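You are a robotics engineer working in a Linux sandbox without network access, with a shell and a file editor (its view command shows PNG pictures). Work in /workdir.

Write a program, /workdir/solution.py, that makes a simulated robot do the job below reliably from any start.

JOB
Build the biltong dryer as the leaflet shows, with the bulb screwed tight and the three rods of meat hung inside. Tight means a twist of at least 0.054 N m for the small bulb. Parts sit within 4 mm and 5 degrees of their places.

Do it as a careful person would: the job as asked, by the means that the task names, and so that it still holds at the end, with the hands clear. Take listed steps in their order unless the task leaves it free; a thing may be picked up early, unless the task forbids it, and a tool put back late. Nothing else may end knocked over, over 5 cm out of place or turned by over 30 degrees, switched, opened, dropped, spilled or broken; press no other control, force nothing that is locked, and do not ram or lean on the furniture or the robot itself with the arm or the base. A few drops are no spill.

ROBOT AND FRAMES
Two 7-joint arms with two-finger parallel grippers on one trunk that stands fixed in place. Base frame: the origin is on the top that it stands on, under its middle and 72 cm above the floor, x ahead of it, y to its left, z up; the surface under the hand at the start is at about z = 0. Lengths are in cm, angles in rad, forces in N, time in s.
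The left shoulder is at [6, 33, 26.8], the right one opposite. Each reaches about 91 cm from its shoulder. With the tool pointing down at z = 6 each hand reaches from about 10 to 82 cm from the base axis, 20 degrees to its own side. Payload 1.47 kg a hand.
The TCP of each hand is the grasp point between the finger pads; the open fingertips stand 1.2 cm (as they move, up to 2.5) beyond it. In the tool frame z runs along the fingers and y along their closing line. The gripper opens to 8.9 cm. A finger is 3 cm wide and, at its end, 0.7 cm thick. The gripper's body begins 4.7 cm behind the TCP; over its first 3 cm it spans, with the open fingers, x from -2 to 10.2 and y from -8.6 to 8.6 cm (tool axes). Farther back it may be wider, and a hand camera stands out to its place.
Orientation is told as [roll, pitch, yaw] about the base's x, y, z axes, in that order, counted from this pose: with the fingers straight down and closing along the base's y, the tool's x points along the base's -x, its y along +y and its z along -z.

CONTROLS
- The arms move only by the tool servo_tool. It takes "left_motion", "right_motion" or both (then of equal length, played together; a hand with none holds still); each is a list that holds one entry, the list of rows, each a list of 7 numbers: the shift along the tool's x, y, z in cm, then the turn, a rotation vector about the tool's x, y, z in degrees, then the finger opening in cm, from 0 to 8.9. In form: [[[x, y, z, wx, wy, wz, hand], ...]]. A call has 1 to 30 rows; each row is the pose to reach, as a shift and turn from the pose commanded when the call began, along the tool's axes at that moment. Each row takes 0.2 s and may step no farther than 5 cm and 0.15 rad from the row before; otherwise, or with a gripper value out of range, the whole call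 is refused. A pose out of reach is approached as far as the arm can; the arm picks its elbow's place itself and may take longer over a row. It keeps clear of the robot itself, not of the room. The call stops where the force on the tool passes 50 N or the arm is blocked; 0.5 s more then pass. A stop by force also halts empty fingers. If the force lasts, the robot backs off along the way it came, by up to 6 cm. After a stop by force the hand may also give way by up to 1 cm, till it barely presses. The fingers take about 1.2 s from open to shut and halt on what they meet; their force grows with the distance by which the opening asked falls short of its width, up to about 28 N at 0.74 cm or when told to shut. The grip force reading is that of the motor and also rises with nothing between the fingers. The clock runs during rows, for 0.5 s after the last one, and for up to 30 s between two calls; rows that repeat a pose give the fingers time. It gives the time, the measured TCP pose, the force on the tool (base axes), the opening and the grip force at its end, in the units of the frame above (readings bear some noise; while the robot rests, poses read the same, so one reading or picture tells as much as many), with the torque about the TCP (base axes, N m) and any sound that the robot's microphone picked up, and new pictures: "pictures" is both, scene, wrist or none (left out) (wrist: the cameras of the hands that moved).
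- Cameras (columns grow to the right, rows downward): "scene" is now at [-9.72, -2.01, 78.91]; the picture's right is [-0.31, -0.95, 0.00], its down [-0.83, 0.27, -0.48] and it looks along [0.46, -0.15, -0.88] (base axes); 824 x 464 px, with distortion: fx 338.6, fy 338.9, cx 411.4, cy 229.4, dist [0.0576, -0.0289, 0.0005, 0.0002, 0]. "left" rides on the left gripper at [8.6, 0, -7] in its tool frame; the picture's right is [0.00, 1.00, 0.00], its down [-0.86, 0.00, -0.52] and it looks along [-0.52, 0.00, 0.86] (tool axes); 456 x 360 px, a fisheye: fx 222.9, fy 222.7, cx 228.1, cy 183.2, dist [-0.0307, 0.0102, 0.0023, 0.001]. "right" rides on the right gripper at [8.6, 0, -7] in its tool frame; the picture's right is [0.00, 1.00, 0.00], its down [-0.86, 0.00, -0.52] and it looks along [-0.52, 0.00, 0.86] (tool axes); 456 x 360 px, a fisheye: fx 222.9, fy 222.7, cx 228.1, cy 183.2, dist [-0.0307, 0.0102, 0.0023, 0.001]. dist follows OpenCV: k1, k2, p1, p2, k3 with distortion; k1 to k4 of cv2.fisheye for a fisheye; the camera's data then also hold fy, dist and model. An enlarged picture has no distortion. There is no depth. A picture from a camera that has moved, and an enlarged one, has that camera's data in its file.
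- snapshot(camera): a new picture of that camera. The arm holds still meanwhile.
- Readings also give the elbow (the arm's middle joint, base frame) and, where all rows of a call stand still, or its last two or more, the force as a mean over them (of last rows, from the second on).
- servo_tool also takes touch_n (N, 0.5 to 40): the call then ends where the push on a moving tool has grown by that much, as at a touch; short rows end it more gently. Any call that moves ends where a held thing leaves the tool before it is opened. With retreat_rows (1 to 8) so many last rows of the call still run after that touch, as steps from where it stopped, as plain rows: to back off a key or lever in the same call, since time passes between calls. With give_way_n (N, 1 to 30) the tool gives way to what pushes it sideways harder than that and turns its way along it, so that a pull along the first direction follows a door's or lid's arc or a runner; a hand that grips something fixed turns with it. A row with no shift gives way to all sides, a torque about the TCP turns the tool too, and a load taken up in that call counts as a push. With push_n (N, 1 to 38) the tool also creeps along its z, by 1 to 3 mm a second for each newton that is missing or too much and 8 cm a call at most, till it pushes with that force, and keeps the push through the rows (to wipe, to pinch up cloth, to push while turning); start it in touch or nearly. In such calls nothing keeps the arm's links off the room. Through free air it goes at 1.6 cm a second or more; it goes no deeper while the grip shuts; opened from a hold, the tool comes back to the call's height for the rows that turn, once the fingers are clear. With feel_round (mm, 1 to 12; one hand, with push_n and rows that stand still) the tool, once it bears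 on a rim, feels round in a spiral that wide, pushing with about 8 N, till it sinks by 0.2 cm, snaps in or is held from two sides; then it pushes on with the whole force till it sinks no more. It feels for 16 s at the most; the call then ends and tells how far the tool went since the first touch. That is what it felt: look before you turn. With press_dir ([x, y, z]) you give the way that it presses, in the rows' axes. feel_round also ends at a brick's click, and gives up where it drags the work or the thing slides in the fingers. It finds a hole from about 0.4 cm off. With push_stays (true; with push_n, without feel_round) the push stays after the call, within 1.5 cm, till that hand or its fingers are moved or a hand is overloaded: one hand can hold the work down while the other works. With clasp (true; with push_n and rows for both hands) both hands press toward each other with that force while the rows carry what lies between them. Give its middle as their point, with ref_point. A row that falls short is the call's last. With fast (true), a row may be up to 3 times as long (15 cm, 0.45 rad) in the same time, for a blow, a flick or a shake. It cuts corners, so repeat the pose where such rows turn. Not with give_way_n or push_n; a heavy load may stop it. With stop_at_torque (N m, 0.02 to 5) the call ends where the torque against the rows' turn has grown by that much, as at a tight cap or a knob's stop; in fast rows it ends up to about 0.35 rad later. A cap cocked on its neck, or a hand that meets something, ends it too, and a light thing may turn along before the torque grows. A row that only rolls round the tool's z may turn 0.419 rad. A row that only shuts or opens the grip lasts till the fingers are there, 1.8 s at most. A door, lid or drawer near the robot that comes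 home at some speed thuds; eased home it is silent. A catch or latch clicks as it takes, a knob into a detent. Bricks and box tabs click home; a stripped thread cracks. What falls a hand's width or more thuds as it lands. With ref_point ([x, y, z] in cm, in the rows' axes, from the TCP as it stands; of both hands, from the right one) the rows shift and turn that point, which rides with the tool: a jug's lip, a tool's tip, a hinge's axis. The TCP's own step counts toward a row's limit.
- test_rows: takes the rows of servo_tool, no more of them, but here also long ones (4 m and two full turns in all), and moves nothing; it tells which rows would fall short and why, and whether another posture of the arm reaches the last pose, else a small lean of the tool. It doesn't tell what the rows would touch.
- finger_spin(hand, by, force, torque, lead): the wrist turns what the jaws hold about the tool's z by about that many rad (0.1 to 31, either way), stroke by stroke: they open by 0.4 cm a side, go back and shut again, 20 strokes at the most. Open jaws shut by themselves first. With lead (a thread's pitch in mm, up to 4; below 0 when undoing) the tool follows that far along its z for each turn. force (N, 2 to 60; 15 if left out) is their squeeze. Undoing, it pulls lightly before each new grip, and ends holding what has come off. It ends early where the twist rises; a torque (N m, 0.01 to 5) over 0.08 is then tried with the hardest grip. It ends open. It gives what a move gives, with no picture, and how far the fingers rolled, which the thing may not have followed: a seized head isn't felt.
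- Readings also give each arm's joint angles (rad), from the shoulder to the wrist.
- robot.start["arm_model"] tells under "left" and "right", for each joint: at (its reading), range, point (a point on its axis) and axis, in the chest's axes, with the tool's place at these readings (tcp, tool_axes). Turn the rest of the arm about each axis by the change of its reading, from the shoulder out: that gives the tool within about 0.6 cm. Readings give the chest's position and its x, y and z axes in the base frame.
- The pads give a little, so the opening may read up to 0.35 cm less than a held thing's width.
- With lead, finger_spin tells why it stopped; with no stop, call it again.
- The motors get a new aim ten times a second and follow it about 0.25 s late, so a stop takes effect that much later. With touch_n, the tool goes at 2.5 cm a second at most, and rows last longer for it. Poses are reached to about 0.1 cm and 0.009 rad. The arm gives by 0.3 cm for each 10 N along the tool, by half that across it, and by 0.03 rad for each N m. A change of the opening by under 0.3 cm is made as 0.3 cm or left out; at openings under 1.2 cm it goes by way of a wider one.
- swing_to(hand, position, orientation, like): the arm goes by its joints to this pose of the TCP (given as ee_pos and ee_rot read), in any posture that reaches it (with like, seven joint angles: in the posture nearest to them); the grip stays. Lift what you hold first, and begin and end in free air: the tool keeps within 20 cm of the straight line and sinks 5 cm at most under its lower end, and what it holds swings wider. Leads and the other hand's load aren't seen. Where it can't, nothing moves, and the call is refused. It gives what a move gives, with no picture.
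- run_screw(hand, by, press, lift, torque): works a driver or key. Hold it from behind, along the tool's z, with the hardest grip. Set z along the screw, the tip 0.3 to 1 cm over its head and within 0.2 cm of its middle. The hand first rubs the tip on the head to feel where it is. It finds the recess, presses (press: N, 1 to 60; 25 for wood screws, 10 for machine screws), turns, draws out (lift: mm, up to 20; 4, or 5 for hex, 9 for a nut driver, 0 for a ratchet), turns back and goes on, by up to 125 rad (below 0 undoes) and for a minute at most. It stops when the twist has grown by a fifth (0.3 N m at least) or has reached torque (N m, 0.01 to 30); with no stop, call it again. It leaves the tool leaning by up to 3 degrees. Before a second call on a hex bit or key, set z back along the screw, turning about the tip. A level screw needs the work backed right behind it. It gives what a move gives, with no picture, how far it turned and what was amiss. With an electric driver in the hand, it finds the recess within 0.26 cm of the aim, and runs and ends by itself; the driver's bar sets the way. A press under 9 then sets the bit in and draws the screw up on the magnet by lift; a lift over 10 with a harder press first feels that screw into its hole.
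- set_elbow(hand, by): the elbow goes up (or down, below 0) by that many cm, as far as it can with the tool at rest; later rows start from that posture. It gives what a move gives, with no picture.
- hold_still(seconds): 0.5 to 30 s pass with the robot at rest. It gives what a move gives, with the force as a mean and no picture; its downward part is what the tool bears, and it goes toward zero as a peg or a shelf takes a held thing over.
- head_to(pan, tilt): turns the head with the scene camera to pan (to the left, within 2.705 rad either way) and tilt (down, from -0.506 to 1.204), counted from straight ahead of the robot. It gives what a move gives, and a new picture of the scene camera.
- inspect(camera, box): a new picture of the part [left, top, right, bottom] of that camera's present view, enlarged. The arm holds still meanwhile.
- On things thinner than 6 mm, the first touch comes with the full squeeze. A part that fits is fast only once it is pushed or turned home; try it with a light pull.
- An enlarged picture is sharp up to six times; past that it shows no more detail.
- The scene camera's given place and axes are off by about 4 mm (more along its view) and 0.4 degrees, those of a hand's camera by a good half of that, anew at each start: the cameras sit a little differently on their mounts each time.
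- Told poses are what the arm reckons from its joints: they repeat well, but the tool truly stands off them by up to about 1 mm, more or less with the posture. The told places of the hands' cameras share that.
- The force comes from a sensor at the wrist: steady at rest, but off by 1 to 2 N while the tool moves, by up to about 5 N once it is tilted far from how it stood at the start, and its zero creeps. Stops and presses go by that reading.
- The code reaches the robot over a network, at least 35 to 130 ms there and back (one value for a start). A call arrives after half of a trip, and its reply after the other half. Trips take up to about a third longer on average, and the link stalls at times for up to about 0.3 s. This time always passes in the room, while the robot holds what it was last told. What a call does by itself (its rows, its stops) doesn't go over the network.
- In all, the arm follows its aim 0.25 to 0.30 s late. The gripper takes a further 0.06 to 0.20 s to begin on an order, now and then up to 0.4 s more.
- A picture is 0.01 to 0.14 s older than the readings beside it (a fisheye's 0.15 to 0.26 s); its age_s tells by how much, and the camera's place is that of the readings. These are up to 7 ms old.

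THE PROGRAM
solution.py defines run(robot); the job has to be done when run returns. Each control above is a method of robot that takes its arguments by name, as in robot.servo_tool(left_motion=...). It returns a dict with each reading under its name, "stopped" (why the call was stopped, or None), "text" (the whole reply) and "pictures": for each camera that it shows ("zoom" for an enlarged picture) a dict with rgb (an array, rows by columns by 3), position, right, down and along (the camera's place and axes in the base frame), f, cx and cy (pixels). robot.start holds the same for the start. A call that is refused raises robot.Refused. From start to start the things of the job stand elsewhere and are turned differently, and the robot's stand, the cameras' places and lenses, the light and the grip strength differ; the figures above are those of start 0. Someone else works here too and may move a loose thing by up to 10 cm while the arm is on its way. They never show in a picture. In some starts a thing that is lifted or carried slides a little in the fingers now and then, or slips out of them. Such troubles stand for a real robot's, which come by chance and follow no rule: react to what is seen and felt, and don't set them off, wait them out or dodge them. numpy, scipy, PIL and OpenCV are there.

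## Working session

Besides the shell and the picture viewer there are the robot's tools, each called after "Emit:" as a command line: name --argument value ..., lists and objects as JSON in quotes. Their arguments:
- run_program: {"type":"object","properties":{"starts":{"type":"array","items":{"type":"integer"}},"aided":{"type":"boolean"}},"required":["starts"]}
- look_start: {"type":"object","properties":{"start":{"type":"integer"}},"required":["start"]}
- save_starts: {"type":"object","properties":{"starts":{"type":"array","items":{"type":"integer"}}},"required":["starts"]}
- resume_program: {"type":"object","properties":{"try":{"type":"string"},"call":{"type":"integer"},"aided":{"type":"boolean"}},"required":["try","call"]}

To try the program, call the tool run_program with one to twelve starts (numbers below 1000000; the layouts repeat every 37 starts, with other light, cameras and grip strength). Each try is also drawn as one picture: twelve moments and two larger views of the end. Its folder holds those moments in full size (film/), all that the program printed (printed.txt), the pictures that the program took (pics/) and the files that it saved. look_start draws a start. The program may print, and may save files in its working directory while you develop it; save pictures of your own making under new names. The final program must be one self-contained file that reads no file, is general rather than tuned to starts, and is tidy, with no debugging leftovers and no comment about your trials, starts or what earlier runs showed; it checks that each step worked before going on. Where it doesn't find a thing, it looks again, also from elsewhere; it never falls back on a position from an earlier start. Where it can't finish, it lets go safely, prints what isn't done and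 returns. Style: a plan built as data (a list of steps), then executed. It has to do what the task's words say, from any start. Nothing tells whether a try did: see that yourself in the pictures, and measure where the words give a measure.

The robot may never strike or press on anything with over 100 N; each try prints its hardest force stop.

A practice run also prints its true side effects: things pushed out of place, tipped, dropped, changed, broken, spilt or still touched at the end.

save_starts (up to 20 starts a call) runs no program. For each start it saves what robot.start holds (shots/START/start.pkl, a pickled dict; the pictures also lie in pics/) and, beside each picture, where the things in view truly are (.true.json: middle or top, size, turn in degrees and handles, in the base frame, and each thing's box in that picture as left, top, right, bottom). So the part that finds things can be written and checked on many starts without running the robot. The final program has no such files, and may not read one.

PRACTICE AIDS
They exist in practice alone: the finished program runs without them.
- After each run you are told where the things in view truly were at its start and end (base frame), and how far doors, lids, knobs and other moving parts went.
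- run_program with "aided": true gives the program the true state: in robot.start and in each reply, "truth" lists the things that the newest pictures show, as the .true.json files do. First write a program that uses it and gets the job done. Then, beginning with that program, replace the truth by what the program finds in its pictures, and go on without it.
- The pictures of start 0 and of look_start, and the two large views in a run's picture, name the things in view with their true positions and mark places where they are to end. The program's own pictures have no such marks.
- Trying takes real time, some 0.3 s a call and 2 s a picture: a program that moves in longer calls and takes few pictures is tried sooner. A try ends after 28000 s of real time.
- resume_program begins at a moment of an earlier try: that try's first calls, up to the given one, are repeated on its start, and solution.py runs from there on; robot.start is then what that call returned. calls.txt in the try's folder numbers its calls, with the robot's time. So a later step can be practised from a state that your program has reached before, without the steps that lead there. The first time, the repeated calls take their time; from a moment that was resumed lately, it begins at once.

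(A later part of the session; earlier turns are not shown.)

```bash
cd /workdir && cat src/60_build.py
```

```text
# ---------------------------------------------------------------- building

HOVER = 8.0
TOUCH = 4.0
# Shares of a thing's edges that a fit has to find, and by how much it has to beat the expected one.
PLAIN, SURE, LIKELY, DOUBT = 0.62, 0.45, 0.3, 0.06
SLIDES = ((0, 0), (2, 0), (0.6, 0.3), (0.6, -0.3), (0.6, 0.6), (0.6, -0.6))
FOOT_ROOM = 9.5
STIRRING_AREA = 4.0
HELD = (0.5, 0.04, 0.5, 0.01, 0.1, 0.01)
STEADY = (0.05, 0.05, 0.02, 0.001, 0.001, 0.003)
ATTEMPTS = 12
PLACES, ENOUGH = 4, 0.62
NUDGES = ((0, 0), (0, 0), (0, 0.15), (0, -0.15), (0.1, 0), (-0.1, 0), (0.12, 0.15), (-0.12, -0.15),
          (0.12, -0.15), (-0.12, 0.15), (0, 0.3), (0, -0.3), (0.22, 0), (-0.22, 0))


@dataclass
class Move:
    """grip is the tool's pose in the thing's axes; likeness is how the thing is to be turned in its place."""
    step: Step
    thing: Thing
    hand: Hand
    hold: Hold
    grip: np.ndarray
    likeness: np.ndarray = None
    origin: np.ndarray = None

    @property
    def taking(self):
        return self.thing.pose @ self.grip

    @property
    def hover(self):
        return self.taking @ shift(z=-HOVER)

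    @property
    def entry(self):
        return self.step.entry + HOVER * self.hold.swivels

    def bulk(self):
        """Points of the hand and its load, in the tool's axes."""
        swings = np.linspace(-PI / 2, PI / 2, 7) if self.hold.swivels else [0.0]
        loads = [apply(turn(y=swing) @ inverse(self.grip), self.thing.shape.skin) for swing in swings]
        return np.vstack([gripper_skin(self.hold.width), *loads])


class Builder(Bench):
    def __init__(self, robot):
        super().__init__(robot)
        self.carried = None

    def goal(self, step):
        """The part's place, as the thing that takes it really stands."""
        return self.all(step.host)[0].pose @ step.place

    def nearest_first(self, thing):
        return sorted(self.hands, key=lambda hand: hand.outward * (self.base.pose[1, 3] - thing.pose[1, 3]))

    def options(self, step, thing, hand):
        """The hand's ways to take the thing and to put it in, the easiest and roomiest first."""
        hold = hold_for(thing)
        goal, obstacles, known = shift(z=step.short) @ self.goal(step), self.obstacles(hand, thing), {}

        def cost(pose, opening):
            key = (opening, *pose.round(2).ravel())
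            if key not in known:
                known[key] = hand.strain(pose)
                over = [moved for back in (1, 3, 5, HOVER) for moved in (pose @ shift(z=-back), shift(z=back) @ pose)]
                over += [shift(z=up) @ start for start in over[-2:] for up in np.arange(3, OVER_PARTS - start[2, 3], 3)]
                for poses, weight in (([pose], 0.7), (over, 1.5)):
                    if known[key] < math.inf:
                        gap = clearance(gripper_skin(opening), poses, obstacles, 1.5)
                        known[key] += weight * (1.5 - gap) ** 2 if gap > -0.1 else math.inf
            return known[key]

        rated = []
        for own_cost, grip in hold.grips:
            taking = thing.pose @ grip
            own_cost += sum(separation(grip, tried, 4) < 2 for tried in thing.tried_grips)
            if cost(taking, hold.opening) < math.inf:
                own_cost += 8 * (0.5 - clearance(gripper_skin(hold.width), [taking], obstacles, 0.5))
                ends = [(goal @ likeness @ grip, likeness) for likeness in thing.kind.likenesses()]
                costs = [(cost(end, hold.release) + 0.05 * abs(hand.polar(end)[3] - hand.polar(taking)[3]), likeness)
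                         for end, likeness in ends]
                placing_cost, likeness = min(costs, key=lambda entry: entry[0])
                rating = own_cost + cost(taking, hold.opening) + placing_cost
                rated.append((rating, Move(step, thing, hand, hold, grip, likeness)))
        return [move for rating, move in sorted(rated, key=lambda entry: entry[0]) if rating < math.inf]

    def above(self, move, height):
        """The tool's pose that holds the part so high over its place."""
        return shift(z=height) @ self.goal(move.step) @ move.likeness @ move.grip

    def height(self, move):
        return (move.hand.pose @ inverse(move.grip))[2, 3] - self.goal(move.step)[2, 3]

    def choose(self, step, thing):
        """A move that the arm can make from beginning to end."""
        for hand in [self.other(self.carried.hand)] if self.carried else self.nearest_first(thing):
            if not self.carried:
                self.park(self.other(hand))
            if hand.wound:
                self.park(hand)
            for move in self.options(step, thing, hand)[:40]:
                coming = next(self.ways(hand, move.hover, gripper_skin(move.hold.opening), self.obstacles(hand)), None)
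                goings = self.routes(hand, move.taking, self.above(move, move.entry + 1.2), move.bulk(),
                                     self.obstacles(hand, thing))
                if coming and any(hand.reaches([*coming, *going, self.above(move, 0)]) for going in goings):
                    return move
                print('   option refused', hand.side, bool(coming), where(move.taking @ inverse(DOWN)))  #DBG
        thing.lost = True
        raise Mishap(f'neither hand can take the {thing.kind.name} to its place')

    def examine(self, thing, pictures, span, starts=()):
        """Fits the thing and its riders to close pictures, also from other starts. Returns the fit's support."""
        fits = []
        for start in (thing.pose, *starts):
            seen = thing.whole()
            seen.suppose(start)
            fits.append((locate(seen, pictures, (span, span, 0, 0, 0, 0), self.scenery(*thing.group)), seen.pose))
        share, pose = max(fits, key=lambda fit: fit[0])
        print('   examine', thing.kind.name, ' '.join('%.2f' % f[0] for f in fits), where(thing.pose), '->', where(pose), pictures[-1].number)  #DBG
        if share > LIKELY:
            thing.move_to(pose)
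        return share

    def close_up(self, camera, *things, margin=1.0):
        return self.take(camera, np.vstack([thing.corners + side * margin for thing in things for side in (-1, 1)]))

    def circle_over(self, hand, spot, count):
        """Takes the hand to so many viewpoints round the spot, one for each item drawn."""
        self.park(self.other(hand))
        views = (hand.viewpoint(spot, bearing, 1.2, 41) for bearing in np.array([0, 2, -2, 1, -1, 3, -3, 4]) * PI / 4)
        return itertools.islice((v for v in views if hand.strain(v) < math.inf and self.visit(hand, v)), count)

    def verify(self, thing, poses):
        """Looks closely at the first few places among the poses. Returns the support and the pose at each."""
        kind, before, fits = thing.kind, thing.pose, []
        while poses and len(fits) < PLACES and all(share < ENOUGH for share, _ in fits):
            near = [distance(pose @ kind.middle, poses[0] @ kind.middle) < 4 for pose in poses]
            here, poses = ([pose for pose, is_near in zip(poses, near) if is_near == wanted] for wanted in (True, False))
            thing.move_to(here[0])
            hand = self.nearest_first(thing)[0]
            pictures = [self.close_up(hand.camera, thing, margin=2.5)
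                        for _ in self.circle_over(hand, (thing.pose @ kind.middle)[:3, 3] * (1, 1, 0), 2)]
            pictures.append(self.close_up(self.scene, thing, margin=2.5))
            starts = here[1:3] + [other for pose in here[:2] for other in kind.lookalikes(pose, thing.handled)]
            fits.append((self.examine(thing, pictures, 1.0, starts), thing.pose))
            thing.move_to(before)
        return fits

    def find_again(self, thing):
        """Looks for a thing that is not where it was: round about, and all over if that fails or keeps misleading.
        A thing that has been in the fingers may have fallen over, and a round one may have rolled far."""
        (x, y), hand = thing.pose[:2, 3], self.nearest_first(thing)[0]
        pictures = [self.take(hand.camera), self.take(self.scene)]
        safe_height, self.safe_height = self.safe_height, max(self.safe_height, OVER_PARTS)
        pictures += [self.take(hand.camera) for _ in self.circle_over(hand, (x, y, 0), 3)]
        self.park(hand)
        pictures.append(self.take(self.scene))
        around, landings = ((x - 18, x + 18), (y - 18, y + 18)), self.landings(thing) if thing.handled else ()
        fits = self.verify(thing, self.matches(thing, pictures, around, landings))
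        if len(thing.guesses) % 3 == 2 or all(share < SURE for share, _ in fits):
            pictures = self.tour(FIRST_VIEWS + MORE_VIEWS)[1] + pictures
            fits += self.verify(thing, self.matches(thing, pictures, TABLE, () if thing.kind.turns else landings))
        share, pose = max(fits, key=lambda fit: fit[0] * thing.odds(fit[1]) ** 0.2, default=(0, None))
        if share < LIKELY:
            raise GiveUp(f'the {thing.kind.name} is nowhere to be seen')
        thing.settle(pose)
        thing.guesses.append(thing.pose)
        self.safe_height = safe_height

    def close_in(self, move, sure):
        """Goes down to the thing, looking on the way. Returns whether it lay as expected and nothing was met."""
        hand, thing, expected = move.hand, move.thing, move.thing.pose
        own, scene = self.close_up(hand.camera, thing), self.close_up(self.scene, thing.holder or thing)
        scene.slack = Estimate(np.eye(4), SLACK)
        if thing.holder:
            share = min(self.examine(thing.holder, [self.take(hand.camera), scene], 1.0),
                        self.examine(thing, [own], 0.3))
        else:
            starts = thing.kind.lookalikes(expected, thing.handled and not (thing.kind.turns or self.carried))
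            share = self.examine(thing, [scene, own], 1.0, starts)
        if share < sure or alignment(expected, thing.pose) < 0:
            return False
        if not hand.line(move.taking @ shift(z=-4.5), 0.5, touch_n=TOUCH):
            return False
        near = self.close_up(hand.camera, thing)
        self.examine(thing, [own, near], 0.3)
        print('   near %.2f' % support(thing, [near], self.scenery(thing))[0])  #DBG
        if support(thing, [near], self.scenery(thing))[0] < LIKELY:
            return False
        return hand.line(move.taking, 0.5, touch_n=TOUCH) or distance(hand.pose, move.taking) < 0.35

    def pick_up(self, step, thing):
        sure = LIKELY if thing.lost else SURE
        move = self.choose(step, thing)
        hand, hold = move.hand, move.hold
        thing.tried_grips.append(move.grip)
        print('  take', hand.side, where(move.taking @ inverse(DOWN)), 'put', where(self.above(move, 0) @ inverse(DOWN)))  #DBG
        hand.opening, thing.lost = hold.opening, True
        if not self.visit(hand, move.hover):
            raise Mishap('the hand was stopped on its way')
        expected = thing.pose
        if self.close_in(move, sure):
            hand.grip(0.0)
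            thing.handled = True
            say(hand, '   gripped')  #DBG
            seen = self.examine(copy.copy(thing), [self.close_up(hand.camera, thing)], 0.5) > LIKELY
            if seen and -0.25 < hand.width - hold.width < 0.35:
                move.origin, thing.lost, thing.guesses, self.carried = thing.pose, False, [], move
                thing.home = thing.pose if thing.home is None else thing.home
                self.draw_clear(move)
                return move
            hand.grip(hold.opening)
        elif self.met_bottom(move):
            thing.pose = thing.pose @ thing.kind.flip
        say(hand, '   failed')  #DBG
        hand.line(hand.aim @ shift(z=-5))
        thing.lost = alignment(expected, thing.pose) > 0
        trouble = 'was not where it had been' if thing.lost else 'lies the other way up'
        raise Mishap(f'the {thing.kind.name} {trouble}')

    def draw_clear(self, move):
        """Draws a thing that lies at the foot of the arm away from there, where it would catch when lifted."""
        outwards = min(apply(move.thing.pose, move.thing.shape.skin)[:, :2] - move.hand.shoulder, key=np.linalg.norm)
        lacking = FOOT_ROOM - np.linalg.norm(outwards)
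        if lacking > 0:
            self.carry(move, shift(*lacking * unit(outwards), 0.8) @ move.hand.aim, 0.5, touch_n=TOUCH)
            say(move.hand, '   drawn %.1f' % lacking)  #DBG

    def met_bottom(self, move):
        """Whether a finger that was to go into a fallen dish has been stopped at the height of its rim."""
        return (move.hold is HOLDS[DISH] and move.thing.handled and not self.carried
                and bool(move.hand.reply['stopped']) and 1.1 < distance(move.hand.pose, move.taking) < 2.7)

    def turn_over(self, step, thing):
        """One hand takes the thing as it lies and holds it out sideways; the other takes it from there."""
        side = self.hands.index(self.nearest_first(thing)[0])
        held_out = shift(*HANDOVER) @ turn(z=side * PI) @ hold_for(thing).offer
        offer = self.pick_up(Step('hold it out', thing.kind, inverse(self.base.pose) @ held_out, 0, 0), thing)
        if not self.carry_to(offer, self.above(offer, 0)):
            raise Mishap('the way to the other hand was blocked')
        move = self.pick_up(step, thing)
        move.origin = thing.home
        offer.hand.grip(offer.hold.release)
        offer.hand.line(offer.hand.aim @ shift(z=-HOVER), 1.0)
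        self.park(offer.hand)
        return move

    def track(self, move):
        """Notes where the load has got to, and that it is still in the fingers."""
        hand, thing = move.hand, move.thing
        thing.pose = hand.pose @ inverse(move.grip)
        if hand.width < max(0.4 * move.hold.width, move.hold.width - 0.5):
            print('SLIP', thing.kind.name, where(thing.pose), hand.reply['time_s'])  #DBG
            thing.lost, self.carried = level_distance(thing.pose, move.origin) > 4, None
            thing.pose = upright(shift(z=-thing.pose[2, 3]) @ thing.pose) if thing.lost else move.origin
            thing.ride(None)
            raise Mishap(f'the {thing.kind.name} slipped from the fingers')

    def carry(self, move, goal, step, **options):
        """Moves the hand with its load straight to the goal, or as far as it gets."""
        move.hand.line(goal, step, **options)
        if move.hand.reply['stopped']: say(move.hand, '   stop')  #DBG
        self.track(move)

    def carry_to(self, move, goal):
        """Takes the load round whatever is in the way. Returns whether it got there."""
        arrived = self.travel(move.hand, goal, move.bulk(), self.obstacles(move.hand, move.thing))
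        self.track(move)
        return arrived

    def bring(self, move, height, nudge=(0, 0), step=1.0):
        self.carry(move, shift(*self.base.pose[:2, :2] @ nudge) @ self.above(move, height), step, touch_n=TOUCH)

    def watch(self, *things):
        """Close pictures of the things from all three cameras."""
        pictures = [self.close_up(camera, *things) for camera in (*(hand.camera for hand in self.hands), self.scene)]
        for picture in pictures:
            picture.slack = Estimate(np.eye(4), SLACK)
        return pictures

    def follow_base(self, pictures):
        """Fits the dryer, as far as it is built, to the pictures. Returns whether it is still about where it was."""
        rest = self.scenery(*self.base.group)
        for spans in ((0.6, 0.6, 0, 0, 0, 0), (2.5, 2.5, 0, 0, 0, 0.2)):
            dryer = self.base.whole()
            share = locate(dryer, pictures, spans, rest, 2, 4)
            print('   base %.2f' % share, where(dryer.pose))  #DBG
            if share > SURE + 0.1:
                break
        if share > SURE:
            self.base.move_to(dryer.pose)
        return share > SURE

    def fit_load(self, move, pictures):
        """Fits the part in the fingers; unless it is round or plainly sits as it did, also as if it had slid or swung.
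        Returns the support and the fitted body, whose pose is that of a tool that would hold it as before."""
        shape, fits = Shape(), []
        shape.include(move.thing.shape, inverse(move.grip))
        for slide, swing in SLIDES if move.thing.kind.turns else SLIDES[:1]:
            held = Body(shape, move.hand.pose @ shift(z=slide) @ turn(y=swing), HELD)
            share = locate(held, pictures, (1.0, 0, 1.6, 0, 0.2, 0), self.scenery(move.thing))
            print('    load', slide, swing, '%.2f' % share, difference(move.hand.pose, held.pose))  #DBG
            fits.append((share - DOUBT * bool(fits), held))
            if fits[0][0] > PLAIN:
                break
        return max(fits, key=lambda fit: fit[0])

    def sight(self, move):
        """Measures where the dryer stands and how the part sits in the fingers."""
        hand, thing = move.hand, move.thing
        pictures = self.watch(thing, *self.base.group)
        if not self.follow_base(pictures):
            self.base.lost = True
            raise Mishap('the base was not where it had been')
        share, held = self.fit_load(move, pictures)
        if share < LIKELY:
            raise Mishap(f'the {thing.kind.name} sits wrongly in the fingers')
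        dryer = self.base.whole()
        dryer.doubt(STEADY)
        adjust([held, dryer], pictures, self.scenery(thing, *self.base.group))
        self.base.move_to(dryer.pose)
        print('   sight', where(self.base.pose), 'held %.2f' % share, difference(hand.pose, held.pose), ['%.2f' % support(held, [p], self.scenery(thing))[0] for p in pictures], pictures[0].number)  #DBG
        thing.pose = held.pose @ inverse(move.grip)
        move.grip = inverse(thing.pose) @ hand.pose
        if not thing.kind.turns:
            move.likeness = turn(z=heading(thing.pose) - heading(self.goal(move.step)))

    def check_host(self, move):
        """Makes sure that the part which is to take the load has not been knocked from its place."""
        host = self.all(move.step.host)[0]
        host.ride(None)
        host.built = self.sits(step_for(host.kind), host, LIKELY)
        if not host.built:
            move.origin = move.thing.home
            raise Mishap(f'the {host.kind.name} no longer sits in its place')
        host.ride(self.base)

    def put_in(self, move):
        step, hand = move.step, move.hand
        if not self.carry_to(move, self.above(move, move.entry + 1.2)):
            raise Mishap('the way to the dryer was blocked')
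        move.thing.ride(None)
        if step.host is not BASE:
            self.check_host(move)
        self.sight(move)
        if move.entry > step.mouth + 2:
            self.bring(move, move.entry + 0.5)
            self.bring(move, step.mouth + 1.2)
            self.sight(move)
        for nudge in NUDGES:
            self.bring(move, step.mouth + 0.5, nudge)
            self.bring(move, -0.3, nudge, 0.25)
            print('   lowered to %.2f' % self.height(move), nudge)  #DBG
            if self.height(move) < step.play:
                return
            self.carry(move, shift(z=max(1.0, step.mouth + 1.0 - self.height(move))) @ hand.aim, 1.0)
            self.sight(move)
        raise Mishap(f'the {move.thing.kind.name} does not go in')

    def screw(self, move):
        """Turns the bulb about a turn at a time, setting the hand back on its axis in between."""
        hand, hold, spot = move.hand, move.hold, apply(self.goal(move.step), (0, 0, 2.7))
        hand.grip(hold.release)
        self.carried = None
        hand.line(pinch(spot, hold.width, heading(hand.aim @ inverse(DOWN))))
        hand.follow(hand.sweep(hand.aim, pinch(spot, hold.width, hand.polar(hand.aim)[0] + PI)))
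        for _ in range(12):
            hand.raise_elbow()
            hand.grip(hold.release)
            hand.line(pinch(spot, hold.width, heading(hand.aim @ inverse(DOWN))))
            hand.read(self.robot.finger_spin(hand=hand.side, by=6.0, torque=move.step.twist, lead=2.8))
            hand.aim = hand.pose
            print('   spin', hand.reply['stopped'], hand.reply['fingers rolled'], where(hand.pose @ inverse(DOWN)), hand.joints, hand.reply['time_s'])  #DBG
            if 'torque asked for' in (hand.reply['stopped'] or '') and hand.reply['fingers rolled'] < 0.3:
                return
        self.let_go(move)
        raise GiveUp('the bulb does not get tight')

    def let_go(self, move):
        hand = move.hand
        hand.grip(move.hold.release)
        self.carried = None
        hand.line(hand.aim @ shift(z=-4), 1.0)
        hand.line(shift(z=5) @ hand.aim)

    def put_back(self):
        """Sets what a hand still holds down where it came from, or failing that on what lies under it."""
        move = self.carried
        height = max(HOVER, move.entry + 1.2)
        if not self.carry_to(move, shift(z=height) @ move.origin @ move.grip):
            height = move.thing.corners[:, 2].min()
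        self.carry(move, shift(z=-height) @ move.hand.aim, 0.5, touch_n=TOUCH)
        self.let_go(move)

    def sits(self, step, thing, sure):
        """Looks whether the part sits in its place."""
        pictures = self.watch(thing)
        self.follow_base(pictures)
        goal = least_turned(self.goal(step) @ thing.kind.likenesses(), thing.pose)
        placed = Body(thing.shape, goal, SEATED)
        as_planned = locate(placed, pictures, (0.3, 0.3, 0, 0, 0, 0), self.scenery(thing), hops=0)
        last, thing.pose = thing.pose, goal
        stuck = [shift(z=step.mouth * part) @ goal for part in (0.5, 1.0) if thing.lost]
        share = self.examine(thing, pictures, 0.5, [last, *stuck])
        print('   planned %.2f' % as_planned, difference(goal, placed.pose))  #DBG
        if as_planned > share - (2 * DOUBT if step.snug else DOUBT):
            thing.pose = placed.pose
        thing.lost = max(share, as_planned) < sure
        error = difference(goal, thing.pose)
        print('   placed', error)  #DBG
        if thing.lost:
            thing.pose = last
        elif np.linalg.norm(error[:3]) < 0.38 and error[2] < 0.26 and np.linalg.norm(error[3:5]) < 0.04:
            thing.pose = goal if step.snug else thing.pose
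            return True
        return False

    def swings(self, things):
        """Whether pictures of the things that are taken one after another differ."""
        layers = []
        for pause in (2.0, 0.1, 0.2, 0.1, 0.15):
            time.sleep(pause)
            picture = self.close_up(self.scene, *things)
            layers.append(cv2.GaussianBlur(picture.rgb, (0, 0), 1.5) / picture.rgb.mean())
        pixel = distance(picture.pose, things[0].pose) / picture.data['f']
        print('   stirs %.2f' % (np.count_nonzero(np.ptp(layers, axis=0).max(axis=2) > 0.17) * pixel ** 2), picture.number)  #DBG
        return np.count_nonzero(np.ptp(layers, axis=0).max(axis=2) > 0.17) * pixel ** 2 > STIRRING_AREA

    def steady(self, thing):
        """Stops a hanging thing's swing by resting the fingertips on its top."""
        hand = min(self.hands, key=lambda hand: distance(hand.pose, thing.pose))
        rest = min((pinch(apply(thing.pose, thing.kind.top[:3, 3]), 0.0, heading(thing.pose) + yaw) for yaw in ACROSS),
                   key=lambda pose: hand.strain(pose) + separation(hand.aim, pose, 1))
        hand.opening = 0.0
        if not self.visit(hand, shift(z=4) @ rest):
            raise Mishap('the hand was stopped on its way')
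        hand.line(shift(z=0.5) @ rest, 0.5, touch_n=TOUCH)
        hand.line(shift(z=-0.5) @ rest, 0.25, touch_n=TOUCH)
        say(hand, '   steadied %.2f' % (hand.pose[2, 3] - rest[2, 3]))  #DBG
        hand.line(shift(z=0.4) @ hand.aim, 0.1)
        hand.line(shift(z=HOVER) @ rest)

    def calm(self, latest):
        """Steadies the thing and those that hang beside it in turn, for as long as any is seen to swing."""
        hung = [latest] + [thing for thing in self.all(latest.kind) if thing.built][::-1]
        for thing in 4 * hung:
            if not self.swings(hung):
                return
            self.steady(thing)
        print(f'A {latest.kind.name} may still swing.')

    def second_look(self, step, thing, sure):
        for hand in self.hands:
            self.park(hand)
        return self.sits(step, thing, sure)

    def attempt(self, step, thing):
        """Clears up after the last attempt, if any, and puts the part in unless a second look shows that it is in."""
        if self.carried:
            self.put_back()
        if self.base.lost:
            self.find_again(self.base)
            self.base.lost = False
        if step.host is not BASE and not self.all(step.host)[0].built:
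            self.perform(step_for(step.host))
        if thing.lost and level_distance(thing.pose, self.goal(step)) < 2 and self.second_look(step, thing, PLAIN):
            return
        if thing.lost:
            self.find_again(thing.holder or thing)
        if distance(thing.pose, self.goal(step)) < 2 and self.second_look(step, thing, SURE):
            return
        move = self.pick_up(step, thing) if hold_for(thing).offer is None else self.turn_over(step, thing)
        self.put_in(move)
        if step.twist:
            self.screw(move)
        self.let_go(move)
        if not self.sits(step, thing, LIKELY):
            raise (GiveUp if step.twist else Mishap)(f'the {thing.kind.name} does not sit in its place')

    def perform(self, step):
        thing = next((thing for thing in self.all(step.kind) if not thing.built), None)
        if not thing:
            raise GiveUp(f'the {step.kind.name} is nowhere to be seen')
        for _ in range(ATTEMPTS):
            try:
                self.attempt(step, thing)
                if step.dangles:
                    self.calm(thing)
            except Mishap as mishap:
                print(f'{step.name}: {mishap}')
            else:
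                thing.built = True
                thing.ride(self.base)
                return
        raise GiveUp(f'too many attempts to {step.name} have failed')

    def stand_back(self):
        """Empties the hands and takes them out of the way."""
        actions = [self.put_back] if self.carried else []
        for action in actions + [functools.partial(self.park, hand) for hand in self.hands]:
            try:
                action()
            except (GiveUp, Mishap, self.robot.Refused) as trouble:
                print(trouble)
```

```bash
cd /workdir && cat src/45_kinds.py src/50_bench.py
```

```text
# ---------------------------------------------------------------- kinds of things

FLAT = (1, 1, 0.05, 0.002, 0.002, 0.05)
LOOSE = (1, 1, 0.4, 0.12, 0.12, 0.1)
SEATED = (0.4, 0.4, 0.15, 0.02, 0.02, 0.02)
TIPPING_STEP = 0.15


@dataclass(eq=False)
class Kind:
    """turns is how often the shape repeats in a full turn (0: round); a holder has contents, with their poses in it;
    match is the least rating at which such a thing counts as found; tipping is how far it may be tipped about its
    x and y and still be taken; the two faces of a two-faced one look alike from afar."""
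    name: str
    shape: Shape
    turns: int
    doubt: tuple
    floor: float = 0.0
    contents: tuple = ()
    match: float = 0.085
    tipping: tuple = (0.0, 0.0)
    two_faced: bool = False

    @property
    def top(self):
        return shift(z=self.shape.corners[:, 2].max())

    @property
    def middle(self):
        return shift(z=self.top[2, 3] / 2)

    @property
    def flip(self):
        """The change that stands such a thing on its head, or back on its feet."""
        return self.top @ turn(y=PI)

    def likenesses(self, from_afar=False):
        """The turns that leave such a thing looking the same."""
        count = 2 if from_afar and self.two_faced else self.turns or 24
        return [turn(z=2 * PI * k / count) for k in range(count)]

    def lookalikes(self, pose, flipped):
        """Poses that are easily taken for this one: level, tipped more or less, and if asked the other way up."""
        (x, y), lies = (pose @ self.top)[:2, 3], pose[2, 2] < 0.7
        poses = [] if lies else [shift(x, y, z) @ turn(z=heading(pose)) for z in (0, MAT)]
        if lies and self.turns:
            poses += [pose @ hinge @ turn(y=angle) @ inverse(hinge)
                      for hinge in (np.eye(4), self.top) for angle in (-0.22, 0.22)]
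        return poses + [pose @ self.flip] if flipped and (lies or not self.turns) else poses

    def attitudes(self):
        """How such a thing may lie tipped after a fall."""
        about_x, about_y = (round(most / TIPPING_STEP) for most in self.tipping)
        poses = []
        for i, j in itertools.product(range(-about_x, about_x + 1), range(-about_y * (self.turns == 1), about_y + 1)):
            if 0 < math.hypot(i, j) < max(about_x, about_y) + 0.5:
                lean = turn(i * TIPPING_STEP, j * TIPPING_STEP)
                corners = apply(lean, self.shape.corners)
                poses.append(shift(*-corners[:, :2].mean(axis=0), -corners[:, 2].min()) @ lean)
        return poses


BASE = Kind('base', base_shape(), 2, FLAT)
BULB = Kind('bulb', bulb_shape(), 0, SEATED)
GUARD = Kind('guard', guard_shape(), 0, LOOSE, MAT / 2, tipping=(0, PI))
DISH = Kind('dish', dish_shape(), 2, LOOSE, MAT / 2, tipping=(1.65, 1.2))
BOARD = Kind('end board', board_shape(), 1, SEATED, tipping=(0.3, 1.65), two_faced=True)
PANE = Kind('pane', pane_shape(), 2, SEATED, tipping=(0.3, 1.65))
ROD = Kind('rod', rod_shape(), 2, (0.4, 0.4, 0.15, 0.02, 0, 0.02))
LID = Kind('lid', lid_shape(), 2, (1, 1, 0.4, 0.04, 0.04, 0.1), MAT, tipping=(0.9, 0.9))
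FAN = Kind('fan', fan_shape(), 0, LOOSE, MAT / 2, tipping=(0, PI))
LEAFLET = Kind('leaflet', leaflet_shape(), 1, FLAT)
RACK = Kind('rack', rack_shape(), 1, FLAT, match=0.07, contents=(
    (BULB, shift(-4.4, -4.0, 0.8)), (PANE, shift(1.0, 0, MAT)), (PANE, shift(5.2, 0, MAT)),
    (BOARD, shift(9.6, 0, MAT)), (BOARD, shift(14.2, 0, MAT))))
STAND = Kind('rod stand', stand_shape(), 1, FLAT, match=0.07, contents=tuple(
    (ROD, shift(x, 0, 3.6)) for x in (5.0, 9.2, 13.4)))


class Thing(Body):
    """Its riders stand in or on it and go where it goes. Its guesses are where searches for it have ended so far;
    its home is where it was first picked up."""

    def __init__(self, kind, pose=np.eye(4), holder=None):
        super().__init__(kind.shape, pose)
        self.kind, self.holder, self.home, self.tried_grips, self.guesses = kind, holder, None, [], []
        self.built = self.lost = self.handled = False
        self.riders = [Thing(member, pose @ seat, self) for member, seat in kind.contents]

    def doubt(self, spread):
        super().doubt(spread)
        if spread is not FIXED and not self.kind.turns:
            self.spread[5] = 0

    @property
    def corners(self):
        return apply(self.pose, self.shape.corners)

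    @property
    def group(self):
        return [self] + self.riders

    def whole(self):
        """A stand-in that has the shape of this thing with its riders."""
        stand_in = copy.copy(self)
        stand_in.shape = Shape()
        for member in self.group:
            stand_in.shape.include(member.shape, inverse(self.pose) @ member.pose)
        stand_in.doubt(self.kind.doubt)
        return stand_in

    def suppose(self, pose):
        """Puts a stand-in at the pose, to be fitted from there."""
        self.pose = pose
        self.doubt(LOOSE if tipped(pose) else self.kind.doubt)

    def odds(self, pose):
        """How likely it is there: less so tipped, far from where it fell, or where it has been sought in vain."""
        letdowns = sum(distance(pose, guess) < 2.5 and alignment(pose, guess) > 0.85 for guess in self.guesses)
        rolled = level_distance(pose, self.pose) if self.handled and not self.guesses else 0.0
        return 0.5 ** (tipped(pose) + letdowns) / (1 + (rolled / 20) ** 2)

    def move_to(self, pose):
        motion = pose @ inverse(self.pose)
        for member in self.group:
            member.pose = motion @ member.pose

    def settle(self, pose):
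        """Moves it to the pose, or to one that looks the same from afar and turns it less."""
        self.move_to(least_turned(pose @ self.kind.likenesses(from_afar=True), self.pose))

    def ride(self, holder):
        if self.holder:
            self.holder.riders.remove(self)
        if holder:
            holder.riders.append(self)
        self.holder = holder


# ---------------------------------------------------------------- the bench: what stands where

TABLE = ((-2, 72), (-78, 78))
TABLE_TOP, WALL = block(200, 200, -10, 0), block(200, 10, 0, 100, y=-10)
PARKED, OVER_ALL, OVER_PARTS = 36.0, 31.0, 22.0
WALL_BEHIND_STAND, WALL_BESIDE_BASE = 17.5, 53.0
# Ways round: how far to go straight at first, and how far to swing out.
DETOURS = ((0, 0), (0, -7), (0, -14), (10, 0), (0, 8))
SLACK = (0.04, 0.04, 0.04, 0.001, 0.001, 0.001)
WANTED = (RACK, STAND, LEAFLET, LID, FAN, DISH, DISH, GUARD)
# Views for the left hand, mirrored for the right: offset from the base's middle, bearing, elevation, distance.
FIRST_VIEWS = (((0, 0, 2), -1.3, 1.1, 32), ((0, 27, 0), -PI / 2, 1.15, 41), ((20, 36, 0), 0, 1.2, 41),
               ((-2, 38, 0), PI / 2, 1.3, 41), ((0, 0, 2), 1.3, 1.0, 32))
MORE_VIEWS = (((-10, 25, 0), 0, 1.05, 43), ((30, 40, 0), -PI / 2, 1.3, 41), ((5, 55, 0), -0.8, 1.2, 41),
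              ((-12, 55, 0), 0, 1.05, 43), ((10, 25, 0), 0.8, 1.3, 41))


class GiveUp(Exception):
    """The job cannot go on."""


class Mishap(Exception):
    """This attempt at a step has failed."""


def robot_mounts():
    shape = Shape()
    for y in (33, -33):
        shape.lathe((6.5, 0), (6.5, 1.2), frame=shift(6, y))
        shape.lathe((4.8, 1.2), (4.8, 32), frame=shift(6, y))
    shape.lathe((5.2, 0), (5.2, 4.6))
    shape.solids += [block(10, 3, 4.5, 9.2, x=-2.3), Solid(rectangle(2.2, 1.8, 9) + rectangle(2.2, 1.8, 72, x=-13))]
    return Body(shape, np.eye(4))


def as_told(picture):
    """The same picture, with nothing about its camera left to adjust."""
    return Picture(picture.data, Estimate(picture.mount.pose), None, picture.screens)


class Bench:
    def __init__(self, robot):
        self.robot = robot
        self.hands = [Hand(robot, 'left'), Hand(robot, 'right')]
        self.scene = Camera(robot, 'scene', (0.5, 0.5, 1.0, 0.008, 0.008, 0.008))
        self.mounts = robot_mounts()
        self.wall = TABLE[1][0]
        self.base = Thing(BASE)
        self.things = []
        self.safe_height = OVER_ALL

    def all(self, kind):
        return [thing for thing in self.things if thing.kind is kind]

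    def other(self, hand):
        return self.hands[1 - self.hands.index(hand)]

    def scenery(self, *without):
        return [self.mounts] + [thing for thing in self.things if thing not in without]

    def obstacles(self, hand, *without):
        placed = [entry for body in self.scenery(*without) for entry in body.placed()]
        return as_obstacles(placed + self.other(hand).arm() + [(np.eye(4), TABLE_TOP), (shift(y=self.wall), WALL)])

    def take(self, camera, points=None):
        return camera.take(points, [entry for hand in self.hands for entry in hand.arm()])

    def routes(self, hand, start, goal, points, obstacles):
        """Ways to the goal on which the points, riding with the tool, pass everything: low and roomy ones first."""
        for margin in (1.5, 0.5):
            detours = list(DETOURS if distance(start, goal) > 15 else DETOURS[:1])
            for height in max(self.safe_height, min(start[2, 3], goal[2, 3])) + np.arange(0, 40, 2.0):
                for detour in list(detours):
                    rise, across, fall = hand.way(start, goal, height, *detour)
                    tested = [across[-1], *across[bool(detour[0]):]]
                    if clearance(points, tested, obstacles, margin + 0.1, margin) > margin:
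                        detours.remove(detour)
                        yield [start] + rise + across + fall

    def ways(self, hand, goal, points, obstacles):
        """The routes from here that the arm can make."""
        return filter(hand.reaches, self.routes(hand, hand.aim, goal, points, obstacles))

    def travel(self, hand, goal, points, obstacles):
        """Follows the first way to the goal; where the arm gets stuck after all, goes back and follows the next."""
        for way in self.ways(hand, goal, points, obstacles):
            if hand.cruise(way, self.wall):
                return True
            say(hand, '   travel stop')  #DBG
            if not ((hand.fell_short or hand.blocked) and hand.retrace(way)):
                break
        print('   travel not possible', hand.side, where(goal @ inverse(DOWN)))  #DBG
        return False

    def visit(self, hand, goal):
        """Takes the empty hand to a pose. Returns whether it got there."""
        return self.travel(hand, goal, gripper_skin(hand.opening), self.obstacles(hand))

    def view(self, hand, offset, bearing, elevation, reach):
        target = self.base.pose[:3, 3] + np.multiply(offset, (1, hand.outward, 1))
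        return self.visit(hand, hand.viewpoint(target, bearing * hand.outward, elevation, reach))

    def park(self, hand):
        """Puts the hand aside, high up, where its camera sees the base between the fingers, and unwinds the arm."""
        x, y = self.base.pose[:2, 3] + (0, 35 * hand.outward)
        aheads = [hand.shoulder[0] + math.sqrt(max(radius ** 2 - (y - hand.shoulder[1]) ** 2, 18 ** 2))
                  for radius in (28, 32, 37)]
        goals = [tool_pose((ahead, y, PARKED), math.atan2(-35 * hand.outward, x - ahead), -0.35) for ahead in aheads]
        there = any(separation(hand.pose, goal, 15) < 3 for goal in goals)
        if not (there or any(self.visit(hand, goal) for goal in goals)):
            hand.line(shift(z=max(0.0, PARKED - hand.aim[2, 3])) @ hand.aim)
            if hand.pose[2, 3] < OVER_ALL or not hand.swing(goals[0]):
                raise GiveUp(f'the {hand.side} hand cannot get out of the way')
        if hand.wound and hand.swing(hand.aim):
            hand.raise_elbow()
        if hand.opening != OPEN:
            hand.grip(OPEN)

    def matches(self, thing, pictures, area=TABLE, attitudes=()):
        """Where the thing matches the pictures, clear of all others, upright or in one of the attitudes; best first."""
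        kind, stand_in, scenery = thing.kind, thing.whole(), self.scenery(*thing.group)
        others = as_obstacles([entry for body in scenery for entry in body.placed()])
        upper = kind.shape.skin[kind.shape.skin[:, 2] > 0.6 * kind.shape.skin[:, 2].max()]
        footprint = np.vstack([upper * (1, 1, share) + (0, 0, 0.8) for share in (0.4, 1.0)])
        spots = search(stand_in.shape, pictures, scenery, area, kind.floor, kind.turns, attitudes)
        spots.sort(key=lambda spot: -spot[0])
        twins = [other.pose @ kind.top for other in self.all(kind) if other is not thing]
        spots = [(score, pose) for score, pose in spots if all(distance(pose @ kind.top, twin) > 3 for twin in twins)]
        matches, lengthwise = [], (0, 0.15 * kind.shape.corners[:, 1].max(), 0, 0, 0, 0)
        # A tipped thing leans on others, and is so easily imagined that it has to fit better.
        for is_tipped, count, overlap, least in ((False, 3, 0.05, 0.0), (True, 24, 1.0, 0.42)):
            possible = ((score, pose) for score, pose in spots if tipped(pose) == is_tipped and score > kind.match
                        and clearance(footprint, [pose], others, 0.0) > -overlap)
            for score, pose in itertools.islice(possible, count):
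                stand_in.suppose(pose)
                adjust([stand_in], pictures, scenery, WIDE)
                share = locate(stand_in, pictures, lengthwise, scenery, 1, 0)
                print('   cand', kind.name, '%.2f %.2f' % (score, share), where(stand_in.pose))  #DBG
                buried = is_tipped and (stand_in.corners[:, 2].min() < -0.7
                                        or clearance(kind.middle[None, :3, 3], [stand_in.pose], others) < 0)
                if score * share > kind.match and share > least and not buried:
                    matches.append((thing.odds(stand_in.pose) * score * share ** 2, stand_in.pose))
        return [pose for _, pose in sorted(matches, key=lambda match: -match[0])]

    def seek(self, thing, pictures, area=TABLE):
        """Puts a thing where it matches the pictures best. Returns whether it matches anywhere."""
        poses = self.matches(thing, pictures, area)
        if poses:
            thing.settle(poses[0])
            self.things += [member for member in thing.group if member not in self.things]
        return bool(poses)

    def landings(self, thing):
        """How a thing may have come to rest after a fall: upright on something near, or tipped, on the table or on
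        something low."""
        tops, grounds = {2}, {0}
        for pose, solid in (entry for other in self.things if other not in thing.group for entry in other.placed()):
            corners = apply(pose, solid.corners)
            (*low, _), (*high, top) = corners.min(axis=0), corners.max(axis=0)
            aside = np.abs(np.clip(thing.pose[:2, 3], low, high) - thing.pose[:2, 3]).max()
            if aside < 8 and 2 < top < OVER_PARTS:
                tops.add(round(top - thing.kind.floor))
            if aside < 1 and 2 < top < 4 and solid.radius > 8:
                grounds.add(round(top - thing.kind.floor))
        return ([shift(z=top) for top in sorted(tops)]
                + [shift(z=ground) @ attitude for ground in grounds for attitude in thing.kind.attitudes()])

    def find_base(self):
        for pan, tilt_down in ((None, None), (0.0, 1.1), (-0.5, 1.0), (0.5, 1.0)):
            if pan is not None:
                self.scene.point(pan, tilt_down)
            if self.seek(self.base, [as_told(self.take(self.scene))], ((10, 60), (-45, 45))):
                return
        raise GiveUp('the base is nowhere to be seen')

    def calibrate(self, pictures):
        """Finds how the cameras sit on their mounts, from their views of the base."""
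        base = self.base
        base.doubt(FLAT)
        for span in (2.4, 2.4, 0.8):
            for picture in pictures:
                seen, view = Body(base.shape, base.pose, (1, 1, 1, 0.008, 0.008, 0.02)), as_told(picture)
                locate(seen, [view], (span, span, span, 0, 0, 0), tries=4)
                picture.slack = Estimate(np.eye(4), SLACK)
                picture.slack.pose = inverse(view.pose) @ base.pose @ inverse(seen.pose) @ view.pose
            adjust([base], pictures)
            print('calib', where(base.pose), [('%.2f' % support(base, [p])[0], np.abs(difference(np.eye(4), p.slack.pose)[:3]).max().round(2).item()) for p in pictures])  #DBG
        for estimate in (base, self.scene.mount, *(hand.camera.mount for hand in self.hands)):
            estimate.doubt(FIXED)

    def tour(self, views):
        """Lets each hand look round its side. Returns the close pictures of the base and the wide ones."""
        close, wide = [], []
        self.park(self.hands[1])
        for hand in self.hands:
            for offset, bearing, elevation, reach in views:
                if self.view(hand, offset, bearing, elevation, reach):
                    if reach < 35:
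                        close.append(self.take(hand.camera, self.base.corners))
                    else:
                        wide.append(self.take(hand.camera))
            self.park(hand)
            close.append(self.take(hand.camera, self.base.corners))
        return close + [self.take(self.scene, self.base.corners)], wide + [self.take(self.scene)]

    def fence(self):
        """Allows for a wall on the right, just beyond the things that stand there."""
        stands = self.all(STAND)
        wall = stands[0].pose[1, 3] - WALL_BEHIND_STAND if stands else self.base.pose[1, 3] - WALL_BESIDE_BASE
        self.wall = min(wall, *(thing.corners[:, 1].min() - 0.3 for thing in self.things))

    def survey(self):
        self.find_base()
        self.fence()
        close, wide = self.tour(FIRST_VIEWS)
        self.calibrate(close)
        missing = [thing for thing in map(Thing, WANTED) if not self.seek(thing, wide)]
        self.fence()
        if missing:
            wide += self.tour(MORE_VIEWS)[1]
            for thing in missing:
                self.seek(thing, wide)
            self.fence()
        self.safe_height = 0.0 if all(map(self.all, (RACK, STAND, LEAFLET))) else OVER_ALL
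```

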